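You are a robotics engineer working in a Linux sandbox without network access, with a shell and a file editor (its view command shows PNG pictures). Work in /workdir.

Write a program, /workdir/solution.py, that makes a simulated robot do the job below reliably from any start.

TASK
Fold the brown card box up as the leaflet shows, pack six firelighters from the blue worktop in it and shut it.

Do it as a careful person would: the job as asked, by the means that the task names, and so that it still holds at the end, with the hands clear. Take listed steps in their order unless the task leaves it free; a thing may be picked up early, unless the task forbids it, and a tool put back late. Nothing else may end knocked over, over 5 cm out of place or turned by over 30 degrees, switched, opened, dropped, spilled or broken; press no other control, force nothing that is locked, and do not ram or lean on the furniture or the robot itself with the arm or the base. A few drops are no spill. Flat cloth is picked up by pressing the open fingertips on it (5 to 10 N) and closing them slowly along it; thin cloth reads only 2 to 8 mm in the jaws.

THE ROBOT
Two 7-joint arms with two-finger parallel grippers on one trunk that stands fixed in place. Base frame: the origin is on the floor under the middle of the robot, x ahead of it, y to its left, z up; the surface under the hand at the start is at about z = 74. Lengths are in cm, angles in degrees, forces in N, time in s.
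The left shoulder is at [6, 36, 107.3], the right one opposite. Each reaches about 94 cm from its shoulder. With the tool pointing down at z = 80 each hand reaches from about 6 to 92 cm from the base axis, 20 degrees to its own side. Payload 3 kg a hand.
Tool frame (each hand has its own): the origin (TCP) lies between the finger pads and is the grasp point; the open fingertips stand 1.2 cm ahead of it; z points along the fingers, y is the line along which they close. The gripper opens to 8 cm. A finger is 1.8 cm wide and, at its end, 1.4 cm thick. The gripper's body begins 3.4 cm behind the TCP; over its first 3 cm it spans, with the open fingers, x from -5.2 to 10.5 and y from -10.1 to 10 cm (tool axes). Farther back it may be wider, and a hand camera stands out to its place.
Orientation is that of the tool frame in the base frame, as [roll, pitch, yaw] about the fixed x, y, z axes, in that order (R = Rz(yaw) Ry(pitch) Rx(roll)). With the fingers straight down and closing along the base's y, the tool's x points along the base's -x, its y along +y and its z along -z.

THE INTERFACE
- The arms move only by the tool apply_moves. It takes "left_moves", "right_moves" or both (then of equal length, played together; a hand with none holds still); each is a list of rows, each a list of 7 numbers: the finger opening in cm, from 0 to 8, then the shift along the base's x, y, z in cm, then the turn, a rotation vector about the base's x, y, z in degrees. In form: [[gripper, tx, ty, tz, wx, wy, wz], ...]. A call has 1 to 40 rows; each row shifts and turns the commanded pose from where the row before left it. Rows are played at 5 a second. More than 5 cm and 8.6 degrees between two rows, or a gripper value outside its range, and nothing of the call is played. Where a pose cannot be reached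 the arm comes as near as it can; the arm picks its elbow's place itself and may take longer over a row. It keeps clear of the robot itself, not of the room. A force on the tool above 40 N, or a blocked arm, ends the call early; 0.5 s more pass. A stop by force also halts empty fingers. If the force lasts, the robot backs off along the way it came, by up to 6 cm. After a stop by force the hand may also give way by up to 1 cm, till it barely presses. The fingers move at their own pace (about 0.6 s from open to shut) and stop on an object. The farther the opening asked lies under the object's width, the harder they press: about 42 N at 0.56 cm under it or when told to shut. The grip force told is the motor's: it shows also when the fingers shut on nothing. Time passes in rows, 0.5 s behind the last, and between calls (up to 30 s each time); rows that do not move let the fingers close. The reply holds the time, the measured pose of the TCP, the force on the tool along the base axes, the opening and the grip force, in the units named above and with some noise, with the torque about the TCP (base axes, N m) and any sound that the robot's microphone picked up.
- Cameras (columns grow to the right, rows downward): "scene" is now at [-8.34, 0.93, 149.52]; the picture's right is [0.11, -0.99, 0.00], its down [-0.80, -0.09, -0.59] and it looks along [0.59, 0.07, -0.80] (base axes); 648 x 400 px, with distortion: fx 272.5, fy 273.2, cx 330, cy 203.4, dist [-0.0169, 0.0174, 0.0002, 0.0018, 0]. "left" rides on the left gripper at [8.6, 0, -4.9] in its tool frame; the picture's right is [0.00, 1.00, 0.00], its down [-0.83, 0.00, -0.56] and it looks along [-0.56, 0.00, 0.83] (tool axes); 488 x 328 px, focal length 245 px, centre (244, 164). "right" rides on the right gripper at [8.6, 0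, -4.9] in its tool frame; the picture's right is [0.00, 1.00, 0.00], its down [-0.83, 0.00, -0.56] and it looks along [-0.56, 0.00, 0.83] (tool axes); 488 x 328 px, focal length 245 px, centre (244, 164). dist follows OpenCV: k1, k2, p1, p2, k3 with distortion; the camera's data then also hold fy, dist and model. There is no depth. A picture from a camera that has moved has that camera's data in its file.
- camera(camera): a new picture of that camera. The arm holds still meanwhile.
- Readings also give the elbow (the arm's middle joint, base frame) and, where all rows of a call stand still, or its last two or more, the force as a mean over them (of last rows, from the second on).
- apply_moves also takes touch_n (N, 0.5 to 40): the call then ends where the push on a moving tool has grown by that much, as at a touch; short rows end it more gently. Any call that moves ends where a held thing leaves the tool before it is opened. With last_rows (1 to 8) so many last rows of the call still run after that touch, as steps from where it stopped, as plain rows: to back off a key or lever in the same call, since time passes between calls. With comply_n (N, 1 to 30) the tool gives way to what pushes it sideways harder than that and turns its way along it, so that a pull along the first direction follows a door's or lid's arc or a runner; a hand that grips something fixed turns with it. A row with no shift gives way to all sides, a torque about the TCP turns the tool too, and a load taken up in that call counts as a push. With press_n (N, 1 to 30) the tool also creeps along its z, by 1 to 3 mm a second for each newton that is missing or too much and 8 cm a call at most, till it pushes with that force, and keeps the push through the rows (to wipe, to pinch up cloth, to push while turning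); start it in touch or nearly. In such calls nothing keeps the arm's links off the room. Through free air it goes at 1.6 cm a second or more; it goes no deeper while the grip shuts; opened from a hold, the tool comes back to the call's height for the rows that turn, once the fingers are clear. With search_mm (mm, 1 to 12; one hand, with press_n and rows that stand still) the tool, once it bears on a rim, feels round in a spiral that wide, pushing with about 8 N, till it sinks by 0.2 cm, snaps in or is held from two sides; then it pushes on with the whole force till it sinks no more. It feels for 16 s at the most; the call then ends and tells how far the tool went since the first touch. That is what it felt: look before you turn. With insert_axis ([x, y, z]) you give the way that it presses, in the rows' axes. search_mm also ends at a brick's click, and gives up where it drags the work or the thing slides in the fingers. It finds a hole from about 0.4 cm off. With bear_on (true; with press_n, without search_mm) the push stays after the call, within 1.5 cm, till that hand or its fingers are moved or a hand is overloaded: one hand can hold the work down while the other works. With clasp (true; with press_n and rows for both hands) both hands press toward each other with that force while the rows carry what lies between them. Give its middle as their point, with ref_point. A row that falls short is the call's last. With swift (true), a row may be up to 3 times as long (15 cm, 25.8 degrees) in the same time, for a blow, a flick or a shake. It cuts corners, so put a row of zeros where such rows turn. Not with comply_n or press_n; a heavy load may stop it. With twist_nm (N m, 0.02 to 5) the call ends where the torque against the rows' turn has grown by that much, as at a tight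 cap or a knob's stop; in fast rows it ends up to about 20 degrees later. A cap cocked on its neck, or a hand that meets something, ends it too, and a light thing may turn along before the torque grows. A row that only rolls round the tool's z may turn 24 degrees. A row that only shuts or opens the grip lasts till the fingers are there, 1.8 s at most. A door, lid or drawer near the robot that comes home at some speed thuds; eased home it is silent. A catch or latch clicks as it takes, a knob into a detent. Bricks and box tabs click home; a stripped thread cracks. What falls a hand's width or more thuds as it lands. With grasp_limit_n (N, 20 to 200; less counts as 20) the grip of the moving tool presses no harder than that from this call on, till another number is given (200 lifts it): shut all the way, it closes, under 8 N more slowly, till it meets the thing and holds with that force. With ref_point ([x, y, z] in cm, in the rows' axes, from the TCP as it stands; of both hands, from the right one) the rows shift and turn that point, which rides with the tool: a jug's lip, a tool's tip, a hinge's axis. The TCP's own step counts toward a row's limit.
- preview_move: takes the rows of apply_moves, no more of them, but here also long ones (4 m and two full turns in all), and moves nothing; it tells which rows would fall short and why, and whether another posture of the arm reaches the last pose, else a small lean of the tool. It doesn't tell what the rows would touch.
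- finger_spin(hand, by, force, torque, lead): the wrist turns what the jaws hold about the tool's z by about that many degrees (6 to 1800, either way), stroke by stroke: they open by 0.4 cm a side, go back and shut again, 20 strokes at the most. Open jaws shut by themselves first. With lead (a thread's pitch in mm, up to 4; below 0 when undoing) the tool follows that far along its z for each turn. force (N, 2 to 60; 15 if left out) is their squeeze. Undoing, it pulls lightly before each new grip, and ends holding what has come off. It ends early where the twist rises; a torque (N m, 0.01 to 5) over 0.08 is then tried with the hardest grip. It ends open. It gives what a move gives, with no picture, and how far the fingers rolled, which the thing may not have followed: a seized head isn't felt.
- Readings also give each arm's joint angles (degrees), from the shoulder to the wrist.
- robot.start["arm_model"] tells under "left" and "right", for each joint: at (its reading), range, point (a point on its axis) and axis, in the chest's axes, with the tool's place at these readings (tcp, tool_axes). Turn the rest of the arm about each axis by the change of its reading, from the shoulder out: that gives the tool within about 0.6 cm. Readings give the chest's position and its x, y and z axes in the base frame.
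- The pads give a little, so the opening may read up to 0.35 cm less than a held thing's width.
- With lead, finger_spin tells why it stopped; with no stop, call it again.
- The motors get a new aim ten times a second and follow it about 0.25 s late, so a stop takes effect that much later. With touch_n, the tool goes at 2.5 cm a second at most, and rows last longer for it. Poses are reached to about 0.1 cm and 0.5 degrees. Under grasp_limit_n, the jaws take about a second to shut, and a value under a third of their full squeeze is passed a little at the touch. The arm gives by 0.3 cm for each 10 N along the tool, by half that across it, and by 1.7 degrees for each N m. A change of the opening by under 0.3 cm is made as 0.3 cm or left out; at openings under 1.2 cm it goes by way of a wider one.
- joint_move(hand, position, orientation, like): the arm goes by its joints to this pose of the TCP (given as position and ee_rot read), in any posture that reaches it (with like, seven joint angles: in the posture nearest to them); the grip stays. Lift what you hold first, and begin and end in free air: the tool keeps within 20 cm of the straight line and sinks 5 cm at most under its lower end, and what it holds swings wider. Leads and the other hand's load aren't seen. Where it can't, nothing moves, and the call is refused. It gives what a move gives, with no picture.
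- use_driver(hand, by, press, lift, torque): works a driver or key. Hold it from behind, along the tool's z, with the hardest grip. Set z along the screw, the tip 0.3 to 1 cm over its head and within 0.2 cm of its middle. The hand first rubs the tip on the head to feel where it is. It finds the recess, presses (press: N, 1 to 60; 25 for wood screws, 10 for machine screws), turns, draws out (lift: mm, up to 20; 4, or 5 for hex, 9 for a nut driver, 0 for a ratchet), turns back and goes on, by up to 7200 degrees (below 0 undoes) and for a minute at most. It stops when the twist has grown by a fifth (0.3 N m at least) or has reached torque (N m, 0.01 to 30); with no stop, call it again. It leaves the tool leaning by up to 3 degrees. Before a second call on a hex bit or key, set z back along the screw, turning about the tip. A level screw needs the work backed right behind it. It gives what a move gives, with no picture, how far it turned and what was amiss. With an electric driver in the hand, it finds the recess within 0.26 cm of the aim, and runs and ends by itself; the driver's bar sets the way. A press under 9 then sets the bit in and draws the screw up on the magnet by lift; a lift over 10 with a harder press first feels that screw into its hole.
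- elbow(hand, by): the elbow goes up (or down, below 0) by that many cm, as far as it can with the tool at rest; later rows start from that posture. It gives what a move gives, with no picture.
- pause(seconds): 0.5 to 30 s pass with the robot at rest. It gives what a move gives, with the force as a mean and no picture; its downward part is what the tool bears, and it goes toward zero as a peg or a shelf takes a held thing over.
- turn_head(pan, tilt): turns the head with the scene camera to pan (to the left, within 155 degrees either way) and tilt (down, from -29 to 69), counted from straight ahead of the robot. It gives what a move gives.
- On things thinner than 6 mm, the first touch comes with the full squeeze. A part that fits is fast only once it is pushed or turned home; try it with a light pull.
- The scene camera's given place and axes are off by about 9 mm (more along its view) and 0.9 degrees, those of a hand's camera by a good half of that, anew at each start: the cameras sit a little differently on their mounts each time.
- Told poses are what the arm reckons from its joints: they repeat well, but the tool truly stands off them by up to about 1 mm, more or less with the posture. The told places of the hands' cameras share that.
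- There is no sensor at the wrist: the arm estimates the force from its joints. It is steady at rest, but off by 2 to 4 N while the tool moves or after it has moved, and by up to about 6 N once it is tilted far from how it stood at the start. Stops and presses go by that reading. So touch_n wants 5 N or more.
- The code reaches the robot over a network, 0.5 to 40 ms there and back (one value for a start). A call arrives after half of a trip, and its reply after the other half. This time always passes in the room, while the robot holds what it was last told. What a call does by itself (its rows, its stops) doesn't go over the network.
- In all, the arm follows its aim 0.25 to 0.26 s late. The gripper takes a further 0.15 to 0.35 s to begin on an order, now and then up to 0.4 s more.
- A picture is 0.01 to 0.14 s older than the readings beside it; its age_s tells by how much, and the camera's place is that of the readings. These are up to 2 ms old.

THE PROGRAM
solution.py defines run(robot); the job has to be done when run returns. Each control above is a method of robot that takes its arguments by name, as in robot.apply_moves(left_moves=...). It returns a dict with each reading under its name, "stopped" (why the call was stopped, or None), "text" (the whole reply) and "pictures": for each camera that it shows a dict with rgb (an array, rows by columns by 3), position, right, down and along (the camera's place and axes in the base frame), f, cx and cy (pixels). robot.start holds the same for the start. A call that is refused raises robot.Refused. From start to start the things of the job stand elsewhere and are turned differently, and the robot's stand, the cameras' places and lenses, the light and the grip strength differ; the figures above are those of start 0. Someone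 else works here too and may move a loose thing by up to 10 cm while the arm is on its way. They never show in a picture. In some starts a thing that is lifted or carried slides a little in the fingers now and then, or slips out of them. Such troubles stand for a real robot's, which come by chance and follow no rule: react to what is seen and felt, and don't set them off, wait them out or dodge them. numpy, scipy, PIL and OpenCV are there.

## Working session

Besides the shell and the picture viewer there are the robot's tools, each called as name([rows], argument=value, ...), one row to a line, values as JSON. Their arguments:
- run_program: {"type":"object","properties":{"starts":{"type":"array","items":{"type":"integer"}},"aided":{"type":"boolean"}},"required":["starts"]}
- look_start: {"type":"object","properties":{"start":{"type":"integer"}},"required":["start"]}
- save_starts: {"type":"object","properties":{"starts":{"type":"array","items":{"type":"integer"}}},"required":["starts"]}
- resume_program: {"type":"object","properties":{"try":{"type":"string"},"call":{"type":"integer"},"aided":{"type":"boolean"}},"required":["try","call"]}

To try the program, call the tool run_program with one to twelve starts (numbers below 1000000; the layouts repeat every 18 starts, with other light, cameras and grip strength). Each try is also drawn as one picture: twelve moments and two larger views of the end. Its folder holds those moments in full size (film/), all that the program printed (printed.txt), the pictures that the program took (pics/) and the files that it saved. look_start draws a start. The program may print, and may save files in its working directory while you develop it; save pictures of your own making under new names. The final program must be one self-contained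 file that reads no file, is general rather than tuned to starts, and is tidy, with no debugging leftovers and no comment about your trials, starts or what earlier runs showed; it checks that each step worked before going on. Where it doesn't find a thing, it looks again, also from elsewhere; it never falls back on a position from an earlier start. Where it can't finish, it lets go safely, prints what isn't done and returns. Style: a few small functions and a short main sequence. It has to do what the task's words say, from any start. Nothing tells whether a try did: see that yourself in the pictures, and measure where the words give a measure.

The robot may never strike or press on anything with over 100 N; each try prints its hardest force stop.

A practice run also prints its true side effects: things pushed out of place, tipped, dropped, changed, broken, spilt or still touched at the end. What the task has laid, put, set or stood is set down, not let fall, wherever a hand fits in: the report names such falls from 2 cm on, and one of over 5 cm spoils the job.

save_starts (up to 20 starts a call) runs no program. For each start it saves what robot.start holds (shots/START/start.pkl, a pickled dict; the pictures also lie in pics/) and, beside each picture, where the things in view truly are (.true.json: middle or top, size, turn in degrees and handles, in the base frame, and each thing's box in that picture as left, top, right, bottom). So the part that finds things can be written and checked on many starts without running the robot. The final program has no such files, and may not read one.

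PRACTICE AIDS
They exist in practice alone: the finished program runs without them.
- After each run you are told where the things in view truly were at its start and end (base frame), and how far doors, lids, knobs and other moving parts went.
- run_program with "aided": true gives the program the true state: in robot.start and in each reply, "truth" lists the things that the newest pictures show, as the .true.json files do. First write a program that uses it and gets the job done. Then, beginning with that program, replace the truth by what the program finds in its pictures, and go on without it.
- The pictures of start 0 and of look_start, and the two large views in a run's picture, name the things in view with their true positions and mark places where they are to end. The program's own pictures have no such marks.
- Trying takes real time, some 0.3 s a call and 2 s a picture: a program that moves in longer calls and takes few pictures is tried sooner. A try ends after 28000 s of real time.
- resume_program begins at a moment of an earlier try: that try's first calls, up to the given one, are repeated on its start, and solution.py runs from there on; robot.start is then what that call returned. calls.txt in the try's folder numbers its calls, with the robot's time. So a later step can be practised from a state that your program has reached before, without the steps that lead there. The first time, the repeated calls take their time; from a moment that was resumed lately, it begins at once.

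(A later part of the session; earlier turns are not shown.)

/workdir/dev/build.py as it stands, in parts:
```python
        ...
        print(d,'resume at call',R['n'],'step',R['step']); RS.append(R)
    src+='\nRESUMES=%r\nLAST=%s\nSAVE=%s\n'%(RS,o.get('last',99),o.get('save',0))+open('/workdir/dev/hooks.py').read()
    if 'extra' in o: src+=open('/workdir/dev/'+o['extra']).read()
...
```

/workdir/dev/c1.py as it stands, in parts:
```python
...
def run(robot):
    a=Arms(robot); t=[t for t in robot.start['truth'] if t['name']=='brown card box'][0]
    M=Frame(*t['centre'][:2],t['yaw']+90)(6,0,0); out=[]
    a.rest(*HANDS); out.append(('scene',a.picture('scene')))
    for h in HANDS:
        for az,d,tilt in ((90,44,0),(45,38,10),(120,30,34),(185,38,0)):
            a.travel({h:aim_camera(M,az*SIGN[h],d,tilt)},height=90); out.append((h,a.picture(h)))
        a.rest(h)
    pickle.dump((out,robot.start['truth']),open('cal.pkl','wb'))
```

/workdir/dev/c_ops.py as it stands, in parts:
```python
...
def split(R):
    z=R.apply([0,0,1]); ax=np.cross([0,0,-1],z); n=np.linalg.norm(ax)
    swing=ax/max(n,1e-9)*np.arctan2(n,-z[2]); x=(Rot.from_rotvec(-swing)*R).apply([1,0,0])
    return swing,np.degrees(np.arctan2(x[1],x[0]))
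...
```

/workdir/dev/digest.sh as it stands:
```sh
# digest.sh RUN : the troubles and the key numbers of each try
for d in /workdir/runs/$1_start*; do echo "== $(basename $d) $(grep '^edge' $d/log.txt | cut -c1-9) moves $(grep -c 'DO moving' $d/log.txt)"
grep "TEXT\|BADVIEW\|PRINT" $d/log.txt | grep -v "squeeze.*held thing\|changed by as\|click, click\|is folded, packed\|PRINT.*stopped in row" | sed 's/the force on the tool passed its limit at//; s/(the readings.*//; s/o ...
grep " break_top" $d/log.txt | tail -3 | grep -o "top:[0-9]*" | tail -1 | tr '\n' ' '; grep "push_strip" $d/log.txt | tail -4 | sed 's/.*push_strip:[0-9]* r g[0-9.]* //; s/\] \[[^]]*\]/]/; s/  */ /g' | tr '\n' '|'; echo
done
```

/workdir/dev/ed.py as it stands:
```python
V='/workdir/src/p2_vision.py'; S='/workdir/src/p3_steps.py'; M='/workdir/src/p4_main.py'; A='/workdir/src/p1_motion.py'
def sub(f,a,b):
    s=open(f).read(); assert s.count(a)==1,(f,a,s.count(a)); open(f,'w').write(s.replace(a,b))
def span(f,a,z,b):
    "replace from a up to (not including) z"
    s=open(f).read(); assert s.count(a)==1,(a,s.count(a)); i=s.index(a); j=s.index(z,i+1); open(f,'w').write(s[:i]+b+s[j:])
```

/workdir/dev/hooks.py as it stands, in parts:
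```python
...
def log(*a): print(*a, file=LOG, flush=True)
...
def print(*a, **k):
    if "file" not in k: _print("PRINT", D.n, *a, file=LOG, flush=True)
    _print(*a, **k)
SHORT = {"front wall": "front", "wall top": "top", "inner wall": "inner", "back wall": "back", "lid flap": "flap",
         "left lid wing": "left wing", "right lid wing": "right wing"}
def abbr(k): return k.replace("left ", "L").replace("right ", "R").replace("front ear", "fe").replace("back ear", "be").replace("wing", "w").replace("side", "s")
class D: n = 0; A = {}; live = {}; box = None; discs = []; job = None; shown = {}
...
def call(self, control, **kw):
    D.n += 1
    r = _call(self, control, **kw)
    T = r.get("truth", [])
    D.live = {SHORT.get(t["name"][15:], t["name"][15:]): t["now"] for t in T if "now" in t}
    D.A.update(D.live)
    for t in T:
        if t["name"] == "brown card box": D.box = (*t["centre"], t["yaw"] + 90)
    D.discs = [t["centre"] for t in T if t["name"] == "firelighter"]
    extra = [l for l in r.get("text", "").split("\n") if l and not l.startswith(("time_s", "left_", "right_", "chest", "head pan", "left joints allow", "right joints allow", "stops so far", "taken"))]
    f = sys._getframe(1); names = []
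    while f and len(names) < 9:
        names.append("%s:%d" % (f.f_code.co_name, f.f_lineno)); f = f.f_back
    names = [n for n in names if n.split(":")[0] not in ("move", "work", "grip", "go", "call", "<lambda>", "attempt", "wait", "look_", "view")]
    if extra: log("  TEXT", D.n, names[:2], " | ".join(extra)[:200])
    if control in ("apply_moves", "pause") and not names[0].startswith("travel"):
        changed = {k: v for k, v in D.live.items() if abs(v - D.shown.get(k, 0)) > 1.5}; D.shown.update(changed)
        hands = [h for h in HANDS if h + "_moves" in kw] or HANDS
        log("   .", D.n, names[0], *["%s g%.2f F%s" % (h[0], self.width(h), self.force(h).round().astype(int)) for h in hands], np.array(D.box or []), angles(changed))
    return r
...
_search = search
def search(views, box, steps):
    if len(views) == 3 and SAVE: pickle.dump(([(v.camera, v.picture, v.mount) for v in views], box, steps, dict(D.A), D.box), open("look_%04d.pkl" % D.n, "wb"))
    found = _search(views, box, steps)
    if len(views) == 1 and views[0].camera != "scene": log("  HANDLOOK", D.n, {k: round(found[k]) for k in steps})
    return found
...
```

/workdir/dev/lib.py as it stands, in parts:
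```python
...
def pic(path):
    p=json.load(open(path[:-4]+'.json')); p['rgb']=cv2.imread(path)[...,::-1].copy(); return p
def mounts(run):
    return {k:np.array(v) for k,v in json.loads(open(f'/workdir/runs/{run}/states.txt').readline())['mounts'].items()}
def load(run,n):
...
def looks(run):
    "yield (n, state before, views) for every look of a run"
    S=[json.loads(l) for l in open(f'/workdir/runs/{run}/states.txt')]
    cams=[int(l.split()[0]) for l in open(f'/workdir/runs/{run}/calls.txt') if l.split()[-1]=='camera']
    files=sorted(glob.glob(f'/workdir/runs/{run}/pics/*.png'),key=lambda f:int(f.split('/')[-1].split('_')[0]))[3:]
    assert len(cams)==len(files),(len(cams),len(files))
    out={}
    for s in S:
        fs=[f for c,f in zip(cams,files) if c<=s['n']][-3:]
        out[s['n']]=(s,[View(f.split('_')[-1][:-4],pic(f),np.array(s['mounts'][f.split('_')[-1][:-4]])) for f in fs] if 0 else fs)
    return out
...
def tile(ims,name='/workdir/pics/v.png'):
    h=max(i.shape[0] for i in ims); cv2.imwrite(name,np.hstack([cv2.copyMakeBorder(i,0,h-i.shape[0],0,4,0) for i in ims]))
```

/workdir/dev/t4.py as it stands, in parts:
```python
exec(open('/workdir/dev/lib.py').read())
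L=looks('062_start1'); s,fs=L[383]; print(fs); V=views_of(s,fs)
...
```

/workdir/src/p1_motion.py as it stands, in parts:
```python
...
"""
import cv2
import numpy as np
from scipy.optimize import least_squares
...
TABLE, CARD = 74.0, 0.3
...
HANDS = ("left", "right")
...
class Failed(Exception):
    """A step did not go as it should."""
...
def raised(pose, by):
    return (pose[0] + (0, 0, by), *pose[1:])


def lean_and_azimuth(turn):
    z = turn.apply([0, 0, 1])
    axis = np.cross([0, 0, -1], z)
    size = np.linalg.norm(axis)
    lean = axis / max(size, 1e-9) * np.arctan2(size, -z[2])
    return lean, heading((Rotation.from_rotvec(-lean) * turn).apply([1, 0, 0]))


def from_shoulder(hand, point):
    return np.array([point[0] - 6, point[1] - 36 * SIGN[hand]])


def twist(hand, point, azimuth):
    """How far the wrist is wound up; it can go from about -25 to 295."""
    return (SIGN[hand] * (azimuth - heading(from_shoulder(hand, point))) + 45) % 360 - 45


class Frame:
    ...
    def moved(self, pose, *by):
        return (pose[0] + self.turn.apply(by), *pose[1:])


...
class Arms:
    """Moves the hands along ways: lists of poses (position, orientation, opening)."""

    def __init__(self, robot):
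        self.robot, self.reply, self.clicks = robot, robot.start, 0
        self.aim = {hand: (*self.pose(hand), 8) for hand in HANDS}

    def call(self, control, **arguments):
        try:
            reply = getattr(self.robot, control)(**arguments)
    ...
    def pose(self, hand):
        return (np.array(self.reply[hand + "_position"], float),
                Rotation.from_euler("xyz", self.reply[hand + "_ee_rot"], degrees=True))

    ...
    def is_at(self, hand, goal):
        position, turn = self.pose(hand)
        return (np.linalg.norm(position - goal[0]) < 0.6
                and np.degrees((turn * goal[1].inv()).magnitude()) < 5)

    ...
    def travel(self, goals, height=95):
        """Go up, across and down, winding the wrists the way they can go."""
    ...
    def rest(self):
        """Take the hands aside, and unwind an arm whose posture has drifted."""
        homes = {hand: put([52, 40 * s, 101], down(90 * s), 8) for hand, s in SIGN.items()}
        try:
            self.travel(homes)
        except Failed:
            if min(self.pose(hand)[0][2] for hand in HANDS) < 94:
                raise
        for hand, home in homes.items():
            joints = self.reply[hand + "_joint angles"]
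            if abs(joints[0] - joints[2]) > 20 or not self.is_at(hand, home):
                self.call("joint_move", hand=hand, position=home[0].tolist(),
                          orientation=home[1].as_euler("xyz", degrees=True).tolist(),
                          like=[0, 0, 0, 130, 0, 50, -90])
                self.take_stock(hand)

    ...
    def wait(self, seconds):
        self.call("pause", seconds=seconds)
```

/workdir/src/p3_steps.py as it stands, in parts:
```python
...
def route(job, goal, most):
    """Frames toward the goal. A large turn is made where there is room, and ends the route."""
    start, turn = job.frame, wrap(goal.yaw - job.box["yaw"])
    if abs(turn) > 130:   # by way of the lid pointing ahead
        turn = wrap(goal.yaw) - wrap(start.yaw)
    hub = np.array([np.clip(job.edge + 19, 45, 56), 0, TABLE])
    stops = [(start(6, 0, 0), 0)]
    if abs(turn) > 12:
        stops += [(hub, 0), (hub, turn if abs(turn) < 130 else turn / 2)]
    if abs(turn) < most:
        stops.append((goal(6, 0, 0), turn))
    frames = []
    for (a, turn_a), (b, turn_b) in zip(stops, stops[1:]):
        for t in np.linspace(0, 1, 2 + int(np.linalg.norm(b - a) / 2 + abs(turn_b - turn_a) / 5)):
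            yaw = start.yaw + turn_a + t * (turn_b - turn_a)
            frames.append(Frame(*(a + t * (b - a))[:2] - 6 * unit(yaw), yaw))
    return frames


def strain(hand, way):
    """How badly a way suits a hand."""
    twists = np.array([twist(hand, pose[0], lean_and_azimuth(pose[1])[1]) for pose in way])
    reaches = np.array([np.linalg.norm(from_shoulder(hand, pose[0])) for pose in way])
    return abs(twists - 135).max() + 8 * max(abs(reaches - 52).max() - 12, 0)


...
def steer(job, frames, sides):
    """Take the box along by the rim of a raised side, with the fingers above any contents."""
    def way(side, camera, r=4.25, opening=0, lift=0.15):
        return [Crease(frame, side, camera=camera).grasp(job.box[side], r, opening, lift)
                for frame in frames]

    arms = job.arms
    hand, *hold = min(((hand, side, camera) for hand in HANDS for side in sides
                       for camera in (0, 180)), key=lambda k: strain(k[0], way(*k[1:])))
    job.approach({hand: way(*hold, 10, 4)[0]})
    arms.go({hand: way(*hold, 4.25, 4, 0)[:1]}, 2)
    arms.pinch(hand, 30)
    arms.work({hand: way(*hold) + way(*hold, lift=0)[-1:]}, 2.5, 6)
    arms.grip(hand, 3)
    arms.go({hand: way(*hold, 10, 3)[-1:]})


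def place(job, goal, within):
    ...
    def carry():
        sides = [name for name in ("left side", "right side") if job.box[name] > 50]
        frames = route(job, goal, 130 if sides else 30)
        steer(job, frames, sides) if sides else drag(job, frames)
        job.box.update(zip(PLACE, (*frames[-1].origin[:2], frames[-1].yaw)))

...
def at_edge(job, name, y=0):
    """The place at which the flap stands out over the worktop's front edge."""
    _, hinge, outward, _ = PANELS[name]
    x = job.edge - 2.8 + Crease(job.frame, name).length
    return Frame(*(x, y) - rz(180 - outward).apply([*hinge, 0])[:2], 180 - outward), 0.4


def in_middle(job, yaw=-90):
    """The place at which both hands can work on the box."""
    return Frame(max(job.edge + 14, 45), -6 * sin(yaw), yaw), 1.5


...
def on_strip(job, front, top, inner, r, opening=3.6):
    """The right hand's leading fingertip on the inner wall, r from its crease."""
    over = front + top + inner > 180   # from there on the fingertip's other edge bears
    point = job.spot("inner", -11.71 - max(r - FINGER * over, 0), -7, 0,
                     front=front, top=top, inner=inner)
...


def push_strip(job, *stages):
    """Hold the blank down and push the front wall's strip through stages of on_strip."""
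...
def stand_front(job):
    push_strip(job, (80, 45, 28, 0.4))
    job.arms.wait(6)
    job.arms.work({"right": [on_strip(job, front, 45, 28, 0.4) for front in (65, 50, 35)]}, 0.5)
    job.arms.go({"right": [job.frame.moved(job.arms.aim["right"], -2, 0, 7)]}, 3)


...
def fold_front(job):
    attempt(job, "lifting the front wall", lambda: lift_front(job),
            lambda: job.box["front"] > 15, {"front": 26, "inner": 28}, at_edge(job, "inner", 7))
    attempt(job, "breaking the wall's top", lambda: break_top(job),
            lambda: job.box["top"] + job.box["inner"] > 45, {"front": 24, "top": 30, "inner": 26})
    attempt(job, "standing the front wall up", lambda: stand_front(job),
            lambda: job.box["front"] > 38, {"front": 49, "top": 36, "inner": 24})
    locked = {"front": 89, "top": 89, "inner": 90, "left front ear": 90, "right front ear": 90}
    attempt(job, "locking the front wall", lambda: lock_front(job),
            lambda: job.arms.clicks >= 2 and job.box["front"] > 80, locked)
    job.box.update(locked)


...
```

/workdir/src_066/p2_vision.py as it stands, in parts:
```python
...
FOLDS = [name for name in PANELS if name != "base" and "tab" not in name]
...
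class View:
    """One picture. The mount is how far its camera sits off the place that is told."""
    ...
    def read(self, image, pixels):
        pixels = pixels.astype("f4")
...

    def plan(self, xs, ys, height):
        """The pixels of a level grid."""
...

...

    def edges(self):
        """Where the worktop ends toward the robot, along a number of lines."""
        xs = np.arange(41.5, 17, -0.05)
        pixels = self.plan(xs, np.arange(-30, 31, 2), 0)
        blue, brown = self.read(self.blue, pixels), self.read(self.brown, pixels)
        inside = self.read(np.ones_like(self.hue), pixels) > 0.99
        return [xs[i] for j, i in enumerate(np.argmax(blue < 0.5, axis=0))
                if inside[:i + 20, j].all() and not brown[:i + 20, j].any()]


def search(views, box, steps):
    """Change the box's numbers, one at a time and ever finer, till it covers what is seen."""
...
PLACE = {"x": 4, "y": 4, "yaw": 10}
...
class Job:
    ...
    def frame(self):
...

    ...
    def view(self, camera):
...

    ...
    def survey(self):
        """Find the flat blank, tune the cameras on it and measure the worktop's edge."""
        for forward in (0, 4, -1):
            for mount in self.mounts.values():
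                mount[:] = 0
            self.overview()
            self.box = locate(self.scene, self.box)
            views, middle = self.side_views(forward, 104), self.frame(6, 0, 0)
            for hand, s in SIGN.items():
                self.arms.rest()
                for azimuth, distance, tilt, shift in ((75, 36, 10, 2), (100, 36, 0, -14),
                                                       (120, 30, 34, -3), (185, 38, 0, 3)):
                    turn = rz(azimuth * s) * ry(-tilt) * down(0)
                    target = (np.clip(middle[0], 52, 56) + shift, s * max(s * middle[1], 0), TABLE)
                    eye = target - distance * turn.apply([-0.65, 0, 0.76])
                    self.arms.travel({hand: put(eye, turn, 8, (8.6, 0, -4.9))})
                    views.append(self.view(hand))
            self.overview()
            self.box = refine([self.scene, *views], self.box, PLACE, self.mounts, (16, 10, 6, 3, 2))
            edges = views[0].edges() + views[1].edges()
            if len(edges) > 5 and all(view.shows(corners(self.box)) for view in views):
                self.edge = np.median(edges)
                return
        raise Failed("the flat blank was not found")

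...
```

```bash
cd /workdir; bash dev/digest.sh 067
```

```text
== 067_start10 edge 30.0 moves 13
top:862 F[-2 0 1] |F[-4 1 1] inner:31 top:54 front:59|F[-4 2 4] Rfe:88 top:64 inner:35 front:83|F[-3 -1 7] Rfe:94 top:75 inner:42 front:89 Rs:87|
== 067_start11 edge 35.0 moves 13
top:862 F[-2 -1 1] |F[-4 -1 2] inner:30 top:55 front:56|F[-5 0 3] Rfe:88 top:63 inner:34 front:82|F[-3 -1 9] Rfe:94 top:73 inner:39 front:89|
== 067_start12 edge 35.1 moves 13
  TEXT 452 ['squeeze:875', 'lock_front:928'] stopped in row 7 (right hand):  42 N 
top:862 F[2 0 1] |F[0 0 1] inner:31 top:55 front:57|F[0 2 2] Rfe:88 top:63 inner:34 front:82|F[1 0 8] Rfe:95 top:73 inner:40 front:90|
== 067_start13 edge 25.1 moves 4
  TEXT 182 ['travel:201', 'rest:207'] left hand : row 2 (row 2: joint 3, 6 at its end (1 is at the shoulder); short by 2.9 cm and 0.0 degrees)
  TEXT 183 ['travel:201', 'rest:207'] left hand : row 2 (row 2: joint 3, 6 at its end (1 is at the shoulder); short by 2.8 cm and 8.0 degrees)
PRINT 183 Stopped: a hand could not get to its place. Not done: fold up the sides; fold in the ears; roll the front wall into its slots; fold the lid'
  TEXT 184 ['let_go:246', 'run:1177'] left hand : row 6 (row 6: joint 3, 6 at its end (1 is at the shoulder); short by 1.4 cm and 1.0 degrees)
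  TEXT 185 ['travel:201', 'rest:207'] left hand : row 1 (row 1: joint 3, 6 at its end (1 is at the shoulder); short by 2.1 cm and 0.0 degrees)
  TEXT 186 ['travel:201', 'rest:207'] left hand : row 1 (row 1: joint 3, 6 at its end (1 is at the shoulder); short by 1.0 cm and 3.0 degrees)

== 067_start14 edge 30.2 moves 7
  TEXT 159 ['scoop:731', 'curl:740'] stopped in row 4 (right hand): the held thing left the tool; the commanded pose is now the measured one
PRINT 473 Stopped: standing the front wall up did not succeed. Not done: roll the front wall into its slots; fold the lid's wings and flap; raise the 
top:862 F[-1 0 -2] |F[-5 -3 1] Rfe:87 top:52 front:77|F[-2 -1 -1] |F[-6 -1 -1] Rfe:87 top:57 front:74 Rs:84|
== 067_start7 edge 30.2 moves 13
top:862 F[-2 -1 -2] |F[-3 0 3] inner:40 top:47 front:58|F[-1 0 4] Rfe:88 top:54 inner:44 front:84|F[-2 -3 10] Rfe:97 top:63 inner:51 front:91|
== 067_start8  moves 0
PRINT 82 Stopped: the flat blank was not found. Not done: find the blank; clear a space; fold up the sides; fold in the ears; roll the front wall into

== 067_start9 edge 25.3 moves 4
  TEXT 182 ['travel:201', 'rest:207'] left hand : row 2 (row 2: joint 3, 6 at its end (1 is at the shoulder); short by 2.9 cm and 0.0 degrees)
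  TEXT 183 ['travel:201', 'rest:207'] left hand : row 2 (row 2: joint 3, 6 at its end (1 is at the shoulder); short by 2.8 cm and 8.0 degrees)
PRINT 183 Stopped: a hand could not get to its place. Not done: fold up the sides; fold in the ears; roll the front wall into its slots; fold the lid'
  TEXT 184 ['let_go:246', 'run:1177'] left hand : row 6 (row 6: joint 3, 6 at its end (1 is at the shoulder); short by 1.4 cm and 1.0 degrees)
  TEXT 185 ['travel:201', 'rest:207'] left hand : row 1 (row 1: joint 3, 6 at its end (1 is at the shoulder); short by 2.1 cm and 0.0 degrees)
  TEXT 186 ['travel:201', 'rest:207'] left hand : row 1 (row 1: joint 3, 6 at its end (1 is at the shoulder); short by 1.7 cm and 5.0 degrees)
```

```bash
cd /workdir && cp -r src src_067; awk '/DO standing/{p=1} p' runs/067_start14/log.txt | cut -c1-150 | grep -v "press\|hold_down" | head -9; for s in 7 10 11 12; do grep -A9 "DO standing" runs/067_start$s/log.txt | grep "stand_front\|LOOK" | sed 's/\[[ 0-9.-]*74[ 0-9.-]*\]//; s/.*stand_front:[0-9]* r g[0-9.]*//' | tail -2| cut -c1-100 | tr '\n' ' '; echo; done; cat > /tmp/t.py <<'EOF'
exec(open('/workdir/dev/lib.py').read())
import glob
for run in ('067_start8','066_start8'):
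  files=sorted(glob.glob(f'/workdir/runs/{run}/pics/*.png'),key=lambda f:int(f.split('/')[-1].split('_')[0]))[3:]
  for k in (0,12,24)[:3 if '067' in run else 1]:
    vs=[View(f.split('_')[-1][:-4],pic(f),np.zeros(6),np.inf) for f in files[k+1:k+3]]
    print(run,[(np.array(v.picture['position']).round(),np.array(v.edges()).round(1)) for v in vs])
    if k==0 and '067' in run: tile([np.vstack([v.picture['rgb'][:224,:,::-1],np.dstack([v.blue*255,v.brown*0,v.brown*255]).astype('u1')]) for v in vs])
EOF
python3 /tmp/t.py
```

```text
DO standing the front wall up 418
   . 425 push_strip:895 r g3.55 F[-1 -1 -2] [43.1  7.  74.2 -1. ] 
   . 426 push_strip:897 r g3.51 F[-3 -2 -3] [43.2  7.  74.2 -1. ] Rfe:87 top:54 inner:30 front:70 Rs:86
   . 427 stand_front:902 l g0.00 F[-4  4 20] r g3.51 F[-2 -2 -2] [43.2  7.  74.2 -1. ] 
   . 428 stand_front:903 r g3.55 F[-1  0 -3] [43.2  7.  74.2 -1. ] Rfe:83 top:43 front:34
   . 429 stand_front:904 r g3.55 F[-1  0 -4] [43.2  7.  74.2 -1. ] 
LOOK 436 t=848 [43.   7.1 -0.9] err [-0.05  0.06  0.11] front:36/34 top:36/43 inner:37/29 Ls:92/86 Lfe:82/83 Lbe:85/82 Rs:89/86 Rfe:82/83 Rbe:82/81
DO standing the front wall up 436
   . 443 push_strip:895 r g3.65 F[-1  0 -2] [43.2  6.8 74.2 -1. ] 
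 F[0 0 0]   LOOK 435 t=844 [42.8  6.5  0.1] err [-0.08 -0.11  0.09] front:47/47 top:37/32 inner:24/29 Ls:86/85 L 
 F[-1  0  0]   LOOK 449 t=899 [42.7  6.5  0.4] err [-0.1  -0.05  0.44] front:43/43 top:45/45 inner:32/28 Ls:91/84 L 
 F[-2  0 -2]   LOOK 432 t=834 [47.5  6.5  0.2] err [-0.09 -0.03  0.15] front:43/42 top:32/40 inner:33/25 Ls:91/85 L 
 F[1 1 0]   LOOK 433 t=859 [47.9  7.  -0.5] err [ 0.02  0.05 -0.47] front:40/40 top:36/42 inner:35/26 Ls:86/85 L 
067_start8 [(array([ 56.,  16., 109.]), array([25.1, 24.8, 24.9, 38.5])), (array([ 56., -39., 109.]), array([25.7, 25.7]))]
067_start8 [(array([ 60.,  16., 109.]), array([38.3])), (array([ 60., -39., 109.]), array([25.8]))]
067_start8 [(array([ 55.,  16., 109.]), array([25.1, 24.8, 24.8, 38.7])), (array([ 55., -39., 109.]), array([25.7, 25.8]))]
066_start8 [(array([ 56.,  16., 109.]), array([25.1, 24.8, 24.8, 38.6])), (array([ 56., -39., 109.]), array([25.7, 25.7]))]
```

View /workdir/pics/v.png

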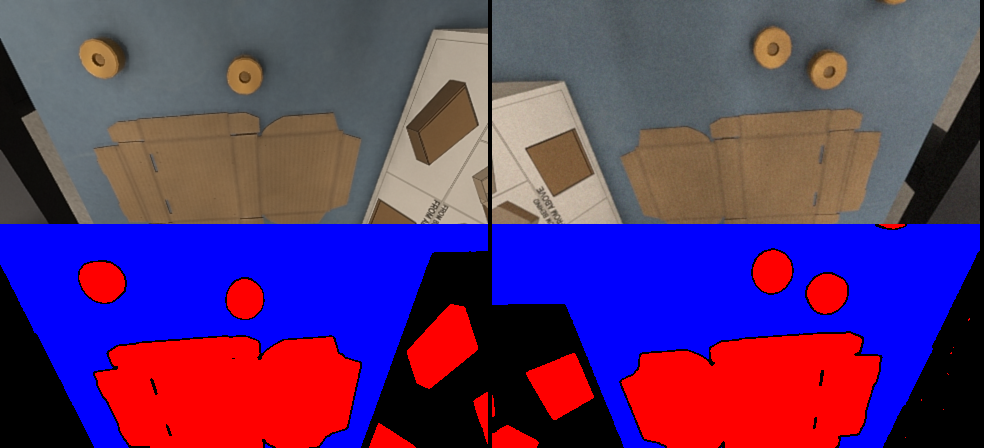

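```bash
cd /workdir && cat > /tmp/e.py <<'EOF'
exec(open('/workdir/dev/ed.py').read())
span(V,'    def edges(self):','def search(','''    def edges(self):
        """Where the worktop begins, seen from the robot, along a number of lines."""
        xs = np.arange(17, 45, 0.05)
        pixels = self.plan(xs, np.arange(-40, 41), 0)
        blue = self.read(self.blue, pixels) > 0.5
        bare = self.read(~self.brown, pixels) > 0.99
        return [xs[i] for j, i in enumerate(np.argmax(blue, axis=0))
                if i > 20 and bare[i - 20:i, j].all() and blue[i:i + 30, j].all()]


''')
sub(V,'''            edges = views[0].edges() + views[1].edges()
''','''            edges = [x for view in views for x in view.edges()]
''')
sub(S,'''    push_strip(job, (80, 45, 28, 0.4))
    job.arms.wait(6)
    job.arms.work({"right": [on_strip(job, front, 45, 28, 0.4) for front in (65, 50, 35)]}, 0.5)
    job.arms.go({"right": [job.frame.moved(job.arms.aim["right"], -2, 0, 7)]}, 3)
''','''    arms = job.arms
    push_strip(job, (84, 45, 28, 0.4))
    arms.wait(6)
    arms.work({"right": [job.frame.moved(arms.aim["right"], -4.5, 0, 0)]}, 0.5)
    arms.go({"right": [raised(arms.aim["right"], 7)]}, 3)
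''')
sub(S,'job.box["front"] > 38, {"front": 49,','job.box["front"] > 35, {"front": 46,')
sub(S,'np.clip(job.edge + 19, 45, 56)','np.clip(job.edge + 19, 48, 56)')
sub(S,'''    reaches = np.array([np.linalg.norm(from_shoulder(hand, pose[0])) for pose in way])
''','''    wrists = [position - turn.apply([0, 0, 21]) for position, turn, _ in way]
    reaches = np.array([np.linalg.norm(from_shoulder(hand, wrist)) for wrist in wrists])
''')
span(A,'''        try:
            self.travel(homes)''','''                self.call("joint_move"''','''        for hands in (HANDS, ["left"], ["right"]):
            if not all(self.is_at(hand, homes[hand]) for hand in hands):
                with suppress(Failed):
                    self.travel({hand: homes[hand] for hand in hands})
        for hand, home in homes.items():
            joints = self.reply[hand + "_joint angles"]
            if self.pose(hand)[0][2] < TABLE + 11:
                raise Failed("a hand cannot leave the worktop")
            if abs(joints[0] - joints[2]) > 20 or not self.is_at(hand, home):
''')
sub(A,'import cv2\n','from contextlib import suppress\n\nimport cv2\n')
H='/workdir/dev/hooks.py'
sub(H,'''    if control in ("apply_moves", "pause") and''','''    for h in HANDS:
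        q = r.get(h + "_joint angles", [0] * 7)
        if control == "apply_moves" and h + "_moves" in kw and abs(q[2]) > 90: log("  POSTURE", D.n, names[0], h, np.round(q).astype(int), self.pose(h)[0].round())
    if control == "joint_move": log("  JOINT", D.n, kw["hand"])
    if control in ("apply_moves", "pause") and''')
EOF
python3 /tmp/e.py; cat > /tmp/t.py <<'EOF'
exec(open('/workdir/dev/lib.py').read())
import glob
for run in sorted(glob.glob('/workdir/runs/06[67]_start*')):
  run=run.split('/')[-1]
  files=sorted(glob.glob(f'/workdir/runs/{run}/pics/*.png'),key=lambda f:int(f.split('/')[-1].split('_')[0]))[3:]
  try: m=mounts(run); e=json.loads(open(f'/workdir/runs/{run}/states.txt').readline())['edge']
  except Exception: continue
  E=[x for f in files[1:11] for x in View(f.split('_')[-1][:-4],pic(f),m[f.split('_')[-1][:-4]],np.inf).edges()]
  print(run[4:],round(e,2),len(E),np.percentile(E,[5,25,50,75,95]).round(2),end=' | ')
print()
class A:
    def __init__(s): s.aim={}
    def go(s,*a,**k): pass
    pinch=grip=go
    def work(s,ways,*a,**k): s.ways=ways
class J(Job):
    def __init__(s): s.arms=A()
    def approach(s,g): pass
for edge in (25,30,35,40):
    j=J(); j.edge=edge; j.box={**dict.fromkeys(FOLDS,0),'x':40,'y':0,'yaw':0,'left side':68}; g=at_edge(j,'left side')[0]; j.box.update(zip(PLACE,(*g.origin[:2],g.yaw))); out=[]
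    for k,goal in enumerate([lambda:at_edge(j,'right side'),lambda:at_edge(j,'right side'),lambda:in_middle(j),lambda:at_edge(j,'inner',7),lambda:at_edge(j,'left wing'),lambda:at_edge(j,'flap'),lambda:at_edge(j,'right wing'),lambda:in_middle(j),lambda:in_middle(j,0),lambda:in_middle(j)]):
        if k==2: j.box['right side']=68
        if k==3: j.box['right side']=j.box['left side']=88
        fr=route(j,goal()[0],130); steer(j,fr,[n for n in('left side','right side') if j.box[n]>50]); j.box.update(zip(PLACE,(*fr[-1].origin[:2],fr[-1].yaw)))
        (h,w),=j.arms.ways.items(); R=[np.linalg.norm(from_shoulder(h,p[0]-p[1].apply([0,0,21]))) for p in w]; T=[twist(h,p[0],lean_and_azimuth(p[1])[1]) for p in w]
        out.append('%s %d-%d t%d..%d'%(h[0],min(R),max(R),min(T),max(T)))
    print(edge,' | '.join(out))
EOF
python3 /tmp/t.py
```

```text
start2 40.15 355 [39.65 39.8  40.1  40.25 40.35] | start3 29.85 94 [29.85 29.9  30.   30.2  30.4 ] | start4 30.1 221 [30.   30.1  30.15 30.25 30.35] | start7 30.2 222 [29.95 30.1  30.2  30.3  30.4 ] | start8 25.15 181 [24.95 25.1  25.2  25.3  25.35] | start9 25.25 188 [25.02 25.1  25.2  25.35 25.45] | start10 30.03 227 [30.   30.05 30.15 30.2  30.3 ] | start11 35.0 280 [35.   35.05 35.13 35.2  35.25] | start12 35.13 263 [35.01 35.15 35.2  35.3  35.45] | start13 25.1 124 [25.   25.05 25.15 25.3  25.4 ] | start14 30.25 209 [30.05 30.15 30.25 30.3  30.4 ] | start7 30.25 222 [29.95 30.1  30.25 30.3  30.4 ] | start9 25.35 188 [25.05 25.15 25.25 25.4  25.5 ] | 
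25 r 37-65 t133..232 | l 39-67 t119..215 | l 59-64 t121..131 | l 41-58 t132..231 | r 41-60 t113..226 | l 50-67 t129..211 | r 50-67 t129..211 | l 41-57 t113..121 | l 44-60 t120..216 | l 44-60 t120..216
30 r 38-65 t132..231 | l 40-68 t119..214 | r 39-46 t146..146 | l 41-60 t119..215 | r 45-60 t111..222 | l 53-67 t141..222 | r 53-67 t141..222 | r 51-60 t144..156 | l 45-60 t119..215 | l 45-60 t119..215
35 l 40-51 t31..141 | l 45-73 t117..211 | r 41-48 t141..142 | l 45-65 t117..212 | r 49-65 t109..219 | l 56-70 t137..220 | r 56-70 t137..220 | r 53-62 t141..152 | l 49-65 t117..212 | l 49-65 t117..212
40 l 42-52 t29..137 | l 47-74 t116..209 | r 44-51 t137..138 | l 48-63 t126..225 | r 51-67 t107..215 | r 36-64 t24..126 | l 36-64 t24..126 | r 56-64 t137..148 | l 51-67 t116..211 | l 51-67 t116..211
```

```bash
cd /workdir && ls && wc -l src/* && cat dev/build.py && cat dev/digest.sh
```

```text
__pycache__
dev
list.py
list2.py
pics
runs
shots
solution.py
src
src_066
src_067
start0
  253 src/p1_motion.py
  325 src/p2_vision.py
  435 src/p3_steps.py
  173 src/p4_main.py
 1186 total
# build.py final | dev [last=N] [res=RUN:CALL[:STEP[:LAST]],...] [save=1] [extra=file]
import sys,json,py_compile,glob,re
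src=''.join(open(f).read() for f in sorted(glob.glob('/workdir/src/p*.py')))
if sys.argv[1]!='final':
    o=dict(a.split('=') for a in sys.argv[2:]); RS=[]
    for spec in filter(None,o.get('res','').split(',')):
        run,call,*rest=spec.split(':'); d=glob.glob('/workdir/runs/%s*/'%run)[0]
        R=[s for s in map(json.loads,open(d+'states.txt')) if s['n']<=int(call)][-1]
        R['t']=int(re.findall(r'(?:LOOK|END) %d t=(\d+)'%R['n'],open(d+'log.txt').read())[-1])
        if rest and rest[0]: R['step']=int(rest[0])
        if rest[1:]: R['last']=int(rest[1])
        print(d,'resume at call',R['n'],'step',R['step']); RS.append(R)
    src+='\nRESUMES=%r\nLAST=%s\nSAVE=%s\n'%(RS,o.get('last',99),o.get('save',0))+open('/workdir/dev/hooks.py').read()
    if 'extra' in o: src+=open('/workdir/dev/'+o['extra']).read()
open('/workdir/solution.py','w').write(src); py_compile.compile('/workdir/solution.py',doraise=True)
# digest.sh RUN : the troubles and the key numbers of each try
for d in /workdir/runs/$1_start*; do echo "== $(basename $d) $(grep '^edge' $d/log.txt | cut -c1-9) moves $(grep -c 'DO moving' $d/log.txt)"
grep "TEXT\|BADVIEW\|PRINT" $d/log.txt | grep -v "squeeze.*held thing\|changed by as\|click, click\|is folded, packed\|PRINT.*stopped in row" | sed 's/the force on the tool passed its limit at//; s/(the readings.*//; s/out of reach, approached as far as the arm can//' | cut -c1-150 | head -${2:-6}
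grep " break_top" $d/log.txt | tail -3 | grep -o "top:[0-9]*" | tail -1 | tr '\n' ' '; grep "push_strip" $d/log.txt | tail -4 | sed 's/.*push_strip:[0-9]* r g[0-9.]* //; s/\] \[[^]]*\]/]/; s/  */ /g' | tr '\n' '|'; echo
done
```

```bash
cd /workdir && cat src/p1_motion.py
```

```text
"""Fold a roll-end card box, pack six firelighters in it and shut it.

Lengths are in cm and angles in degrees. The box has its own frame: the origin lies on
the worktop under the middle of its base, u runs toward the lid and v to the left.
"""
from contextlib import suppress

import cv2
import numpy as np
from scipy.optimize import least_squares
from scipy.spatial.transform import Rotation

TABLE, CARD = 74.0, 0.3
DEPTH = 49   # of the worktop, from its front edge to the leaflet with its brown drawings
TIP, FINGER, HALF_FINGER = 1.22, 1.4, 0.88   # tips ahead of the TCP, thickness, half width
HANDS = ("left", "right")
SIGN = {"left": 1, "right": -1}
OTHER = {"left": "right", "right": "left"}


class Failed(Exception):
    """A step did not go as it should."""


# ---------------------------------------------------------------- geometry

def sin(a):
    return np.sin(np.radians(a))


def cos(a):
    return np.cos(np.radians(a))


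def unit(a):
    return np.array([cos(a), sin(a)])


def heading(d):
    return np.degrees(np.arctan2(d[1], d[0]))


def wrap(a):
    return (a + 180) % 360 - 180


def rx(a):
    return Rotation.from_euler("x", a, degrees=True)


def ry(a):
    return Rotation.from_euler("y", a, degrees=True)


def rz(a):
    return Rotation.from_euler("z", a, degrees=True)


def down(azimuth):
    """Fingers straight down, with the hand's camera toward the azimuth."""
    return rz(azimuth - 180) * ry(180)


def put(point, turn, opening, part=(0, 0, 0)):
    """The pose that brings a part of the tool, given in tool axes, to a point."""
    return np.array(point, float) - turn.apply(part), turn, opening


def raised(pose, by):
    return (pose[0] + (0, 0, by), *pose[1:])


def lean_and_azimuth(turn):
    z = turn.apply([0, 0, 1])
    axis = np.cross([0, 0, -1], z)
    size = np.linalg.norm(axis)
    lean = axis / max(size, 1e-9) * np.arctan2(size, -z[2])
    return lean, heading((Rotation.from_rotvec(-lean) * turn).apply([1, 0, 0]))


def from_shoulder(hand, point):
    return np.array([point[0] - 6, point[1] - 36 * SIGN[hand]])


def twist(hand, point, azimuth):
    """How far the wrist is wound up; it can go from about -25 to 295."""
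    return (SIGN[hand] * (azimuth - heading(from_shoulder(hand, point))) + 45) % 360 - 45


class Frame:
    """An upright frame on the worktop."""

    def __init__(self, x, y, yaw):
        self.origin, self.yaw, self.turn = np.array([x, y, TABLE]), yaw, rz(yaw)

    def __call__(self, *point):
        return self.origin + self.turn.apply(point)

    def put(self, point, turn, opening, part=(0, 0, 0)):
        return put(self(*point), self.turn * turn, opening, part)

    def moved(self, pose, *by):
        return (pose[0] + self.turn.apply(by), *pose[1:])


# ---------------------------------------------------------------- arms

class Arms:
    """Moves the hands along ways: lists of poses (position, orientation, opening)."""

    def __init__(self, robot):
        self.robot, self.reply, self.clicks = robot, robot.start, 0
        self.aim = {hand: (*self.pose(hand), 8) for hand in HANDS}

    def call(self, control, **arguments):
        try:
            reply = getattr(self.robot, control)(**arguments)
        except self.robot.Refused as refusal:
            raise Failed(f"the robot refused a call: {refusal}") from refusal
        self.reply = {**self.reply, **reply}
        self.clicks += sum(line.count("click") for line in reply["text"].splitlines()
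                           if line.startswith("heard"))
        return reply

    def pose(self, hand):
        return (np.array(self.reply[hand + "_position"], float),
                Rotation.from_euler("xyz", self.reply[hand + "_ee_rot"], degrees=True))

    def force(self, hand):
        return np.array(self.reply[hand + "_wrist_force"])

    def width(self, hand):
        return self.reply[hand + "_grip_width"]

    def take_stock(self, *hands):
        """Go on from where the hands really are."""
        for hand in hands:
            self.aim[hand] = (*self.pose(hand), self.aim[hand][2])

    def rows(self, hand, way, step, turn):
        rows = []
        for goal in way:
            shift = goal[0] - self.aim[hand][0]
            spin = (goal[1] * self.aim[hand][1].inv()).as_rotvec(degrees=True)
            n = int(max(np.linalg.norm(shift) / step, np.linalg.norm(spin) / turn) - 1e-6) + 1
            rows += [[float(x) for x in (goal[2], *shift / n, *spin / n)]] * n
            self.aim[hand] = goal
        return rows

    def move(self, ways, step=4.5, turn=8, **options):
        """Play the ways from the last aim on; tell why that stopped, if it did."""
        rows = {hand: self.rows(hand, way, step, turn) for hand, way in ways.items()}
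        n = max(map(len, rows.values()))
        for played in rows.values():
            played += [[played[-1][0], 0, 0, 0, 0, 0, 0]] * (n - len(played))
        for i in range(0, n, 40):
            moves = {hand + "_moves": played[i:i + 40] for hand, played in rows.items()}
            if self.call("apply_moves", **moves, **options)["stopped"]:
                self.take_stock(*HANDS)
                return self.reply["stopped"]
        return None

    def work(self, ways, step=4.5, turn=8, **options):
        """Play ways that nothing should stop."""
        stopped = self.move(ways, step, turn, **options)
        if stopped:
            raise Failed(stopped)

    def is_at(self, hand, goal):
        position, turn = self.pose(hand)
        return (np.linalg.norm(position - goal[0]) < 0.6
                and np.degrees((turn * goal[1].inv()).magnitude()) < 5)

    def go(self, ways, step=4.5):
        """Move through free air and make sure that the hands arrive."""
        for _ in range(2):
            self.take_stock(*ways)
            self.work(ways, step)
            if all(self.is_at(hand, way[-1]) for hand, way in ways.items()):
                return
            ways = {hand: way[-1:] for hand, way in ways.items()}
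        raise Failed("a hand could not get to its place")

    def travel(self, goals, height=95):
        """Go up, across and down, winding the wrists the way they can go."""
        ways = {}
        for hand, goal in goals.items():
            start, turn = self.pose(hand)
            out = from_shoulder(hand, start)   # the arm cannot rise close by its shoulder
            start[:2] += out * max(34 / np.linalg.norm(out) - 1, 0)
            start[2] = max(start[2], height)
            end = np.array([*goal[0][:2], max(goal[0][2], height)])
            (lean0, azimuth0), (lean1, azimuth1) = lean_and_azimuth(turn), lean_and_azimuth(goal[1])
            twist0, twist1 = twist(hand, start, azimuth0), twist(hand, end, azimuth1)
            ways[hand] = [(start, turn, self.aim[hand][2])]
            for t in np.linspace(0, 1, 2 + int(abs(twist1 - twist0) / 60))[1:]:
                point = start + t * (end - start)
                azimuth = (heading(from_shoulder(hand, point))
                           + SIGN[hand] * (twist0 + t * (twist1 - twist0)))
                lean = Rotation.from_rotvec(lean0 + t * (lean1 - lean0))
                ways[hand].append((point, lean * down(azimuth), goal[2]))
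            ways[hand].append(goal)
        self.go(ways)

    def rest(self):
        """Take the hands aside, and unwind an arm whose posture has drifted."""
        homes = {hand: put([52, 40 * s, 101], down(90 * s), 8) for hand, s in SIGN.items()}
        for hands in (HANDS, ["left"], ["right"]):
            if not all(self.is_at(hand, homes[hand]) for hand in hands):
                with suppress(Failed):
                    self.travel({hand: homes[hand] for hand in hands})
        for hand, home in homes.items():
            joints = self.reply[hand + "_joint angles"]
            if self.pose(hand)[0][2] < TABLE + 11:
                raise Failed("a hand cannot leave the worktop")
            if abs(joints[0] - joints[2]) > 20 or not self.is_at(hand, home):
                self.call("joint_move", hand=hand, position=home[0].tolist(),
                          orientation=home[1].as_euler("xyz", degrees=True).tolist(),
                          like=[0, 0, 0, 130, 0, 50, -90])
                self.take_stock(hand)

    def grip(self, hand, opening, rows=2, **options):
        return self.move({hand: [(*self.aim[hand][:2], opening)] * rows}, **options)

    def pinch(self, hand, force, least=0.1, most=0.7):
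        """Shut the jaws and make sure that they hold something of the expected width."""
        self.grip(hand, 0, 3, grasp_limit_n=force)
        if not least < self.width(hand) < most:
            raise Failed("the fingers missed their hold")

    def press(self, hand, force, **options):
        """Bear on what lies just under the fingers, gently at first."""
        self.grip(hand, self.aim[hand][2], 6, press_n=6)
        for _ in range(3):
            self.take_stock(hand)
            if not self.grip(hand, self.aim[hand][2], 8, press_n=force, **options):
                return self.take_stock(hand)
        raise Failed("a hand could not bear on the box")

    def let_go(self):
        """Loosen both hands, draw them back along their fingers and take them aside."""
        self.take_stock(*HANDS)
        ways = {}
        for hand in HANDS:
            position, turn = self.pose(hand)
            opening = min(self.width(hand) + 2.2, 8) if self.width(hand) > 0.15 else 0
            ways[hand] = [(position, turn, opening)] * 4
            ways[hand].append((position - turn.apply([0, 0, 5]), turn, opening))
        self.move(ways, 1.5)
        self.rest()

    def wait(self, seconds):
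        self.call("pause", seconds=seconds)
```

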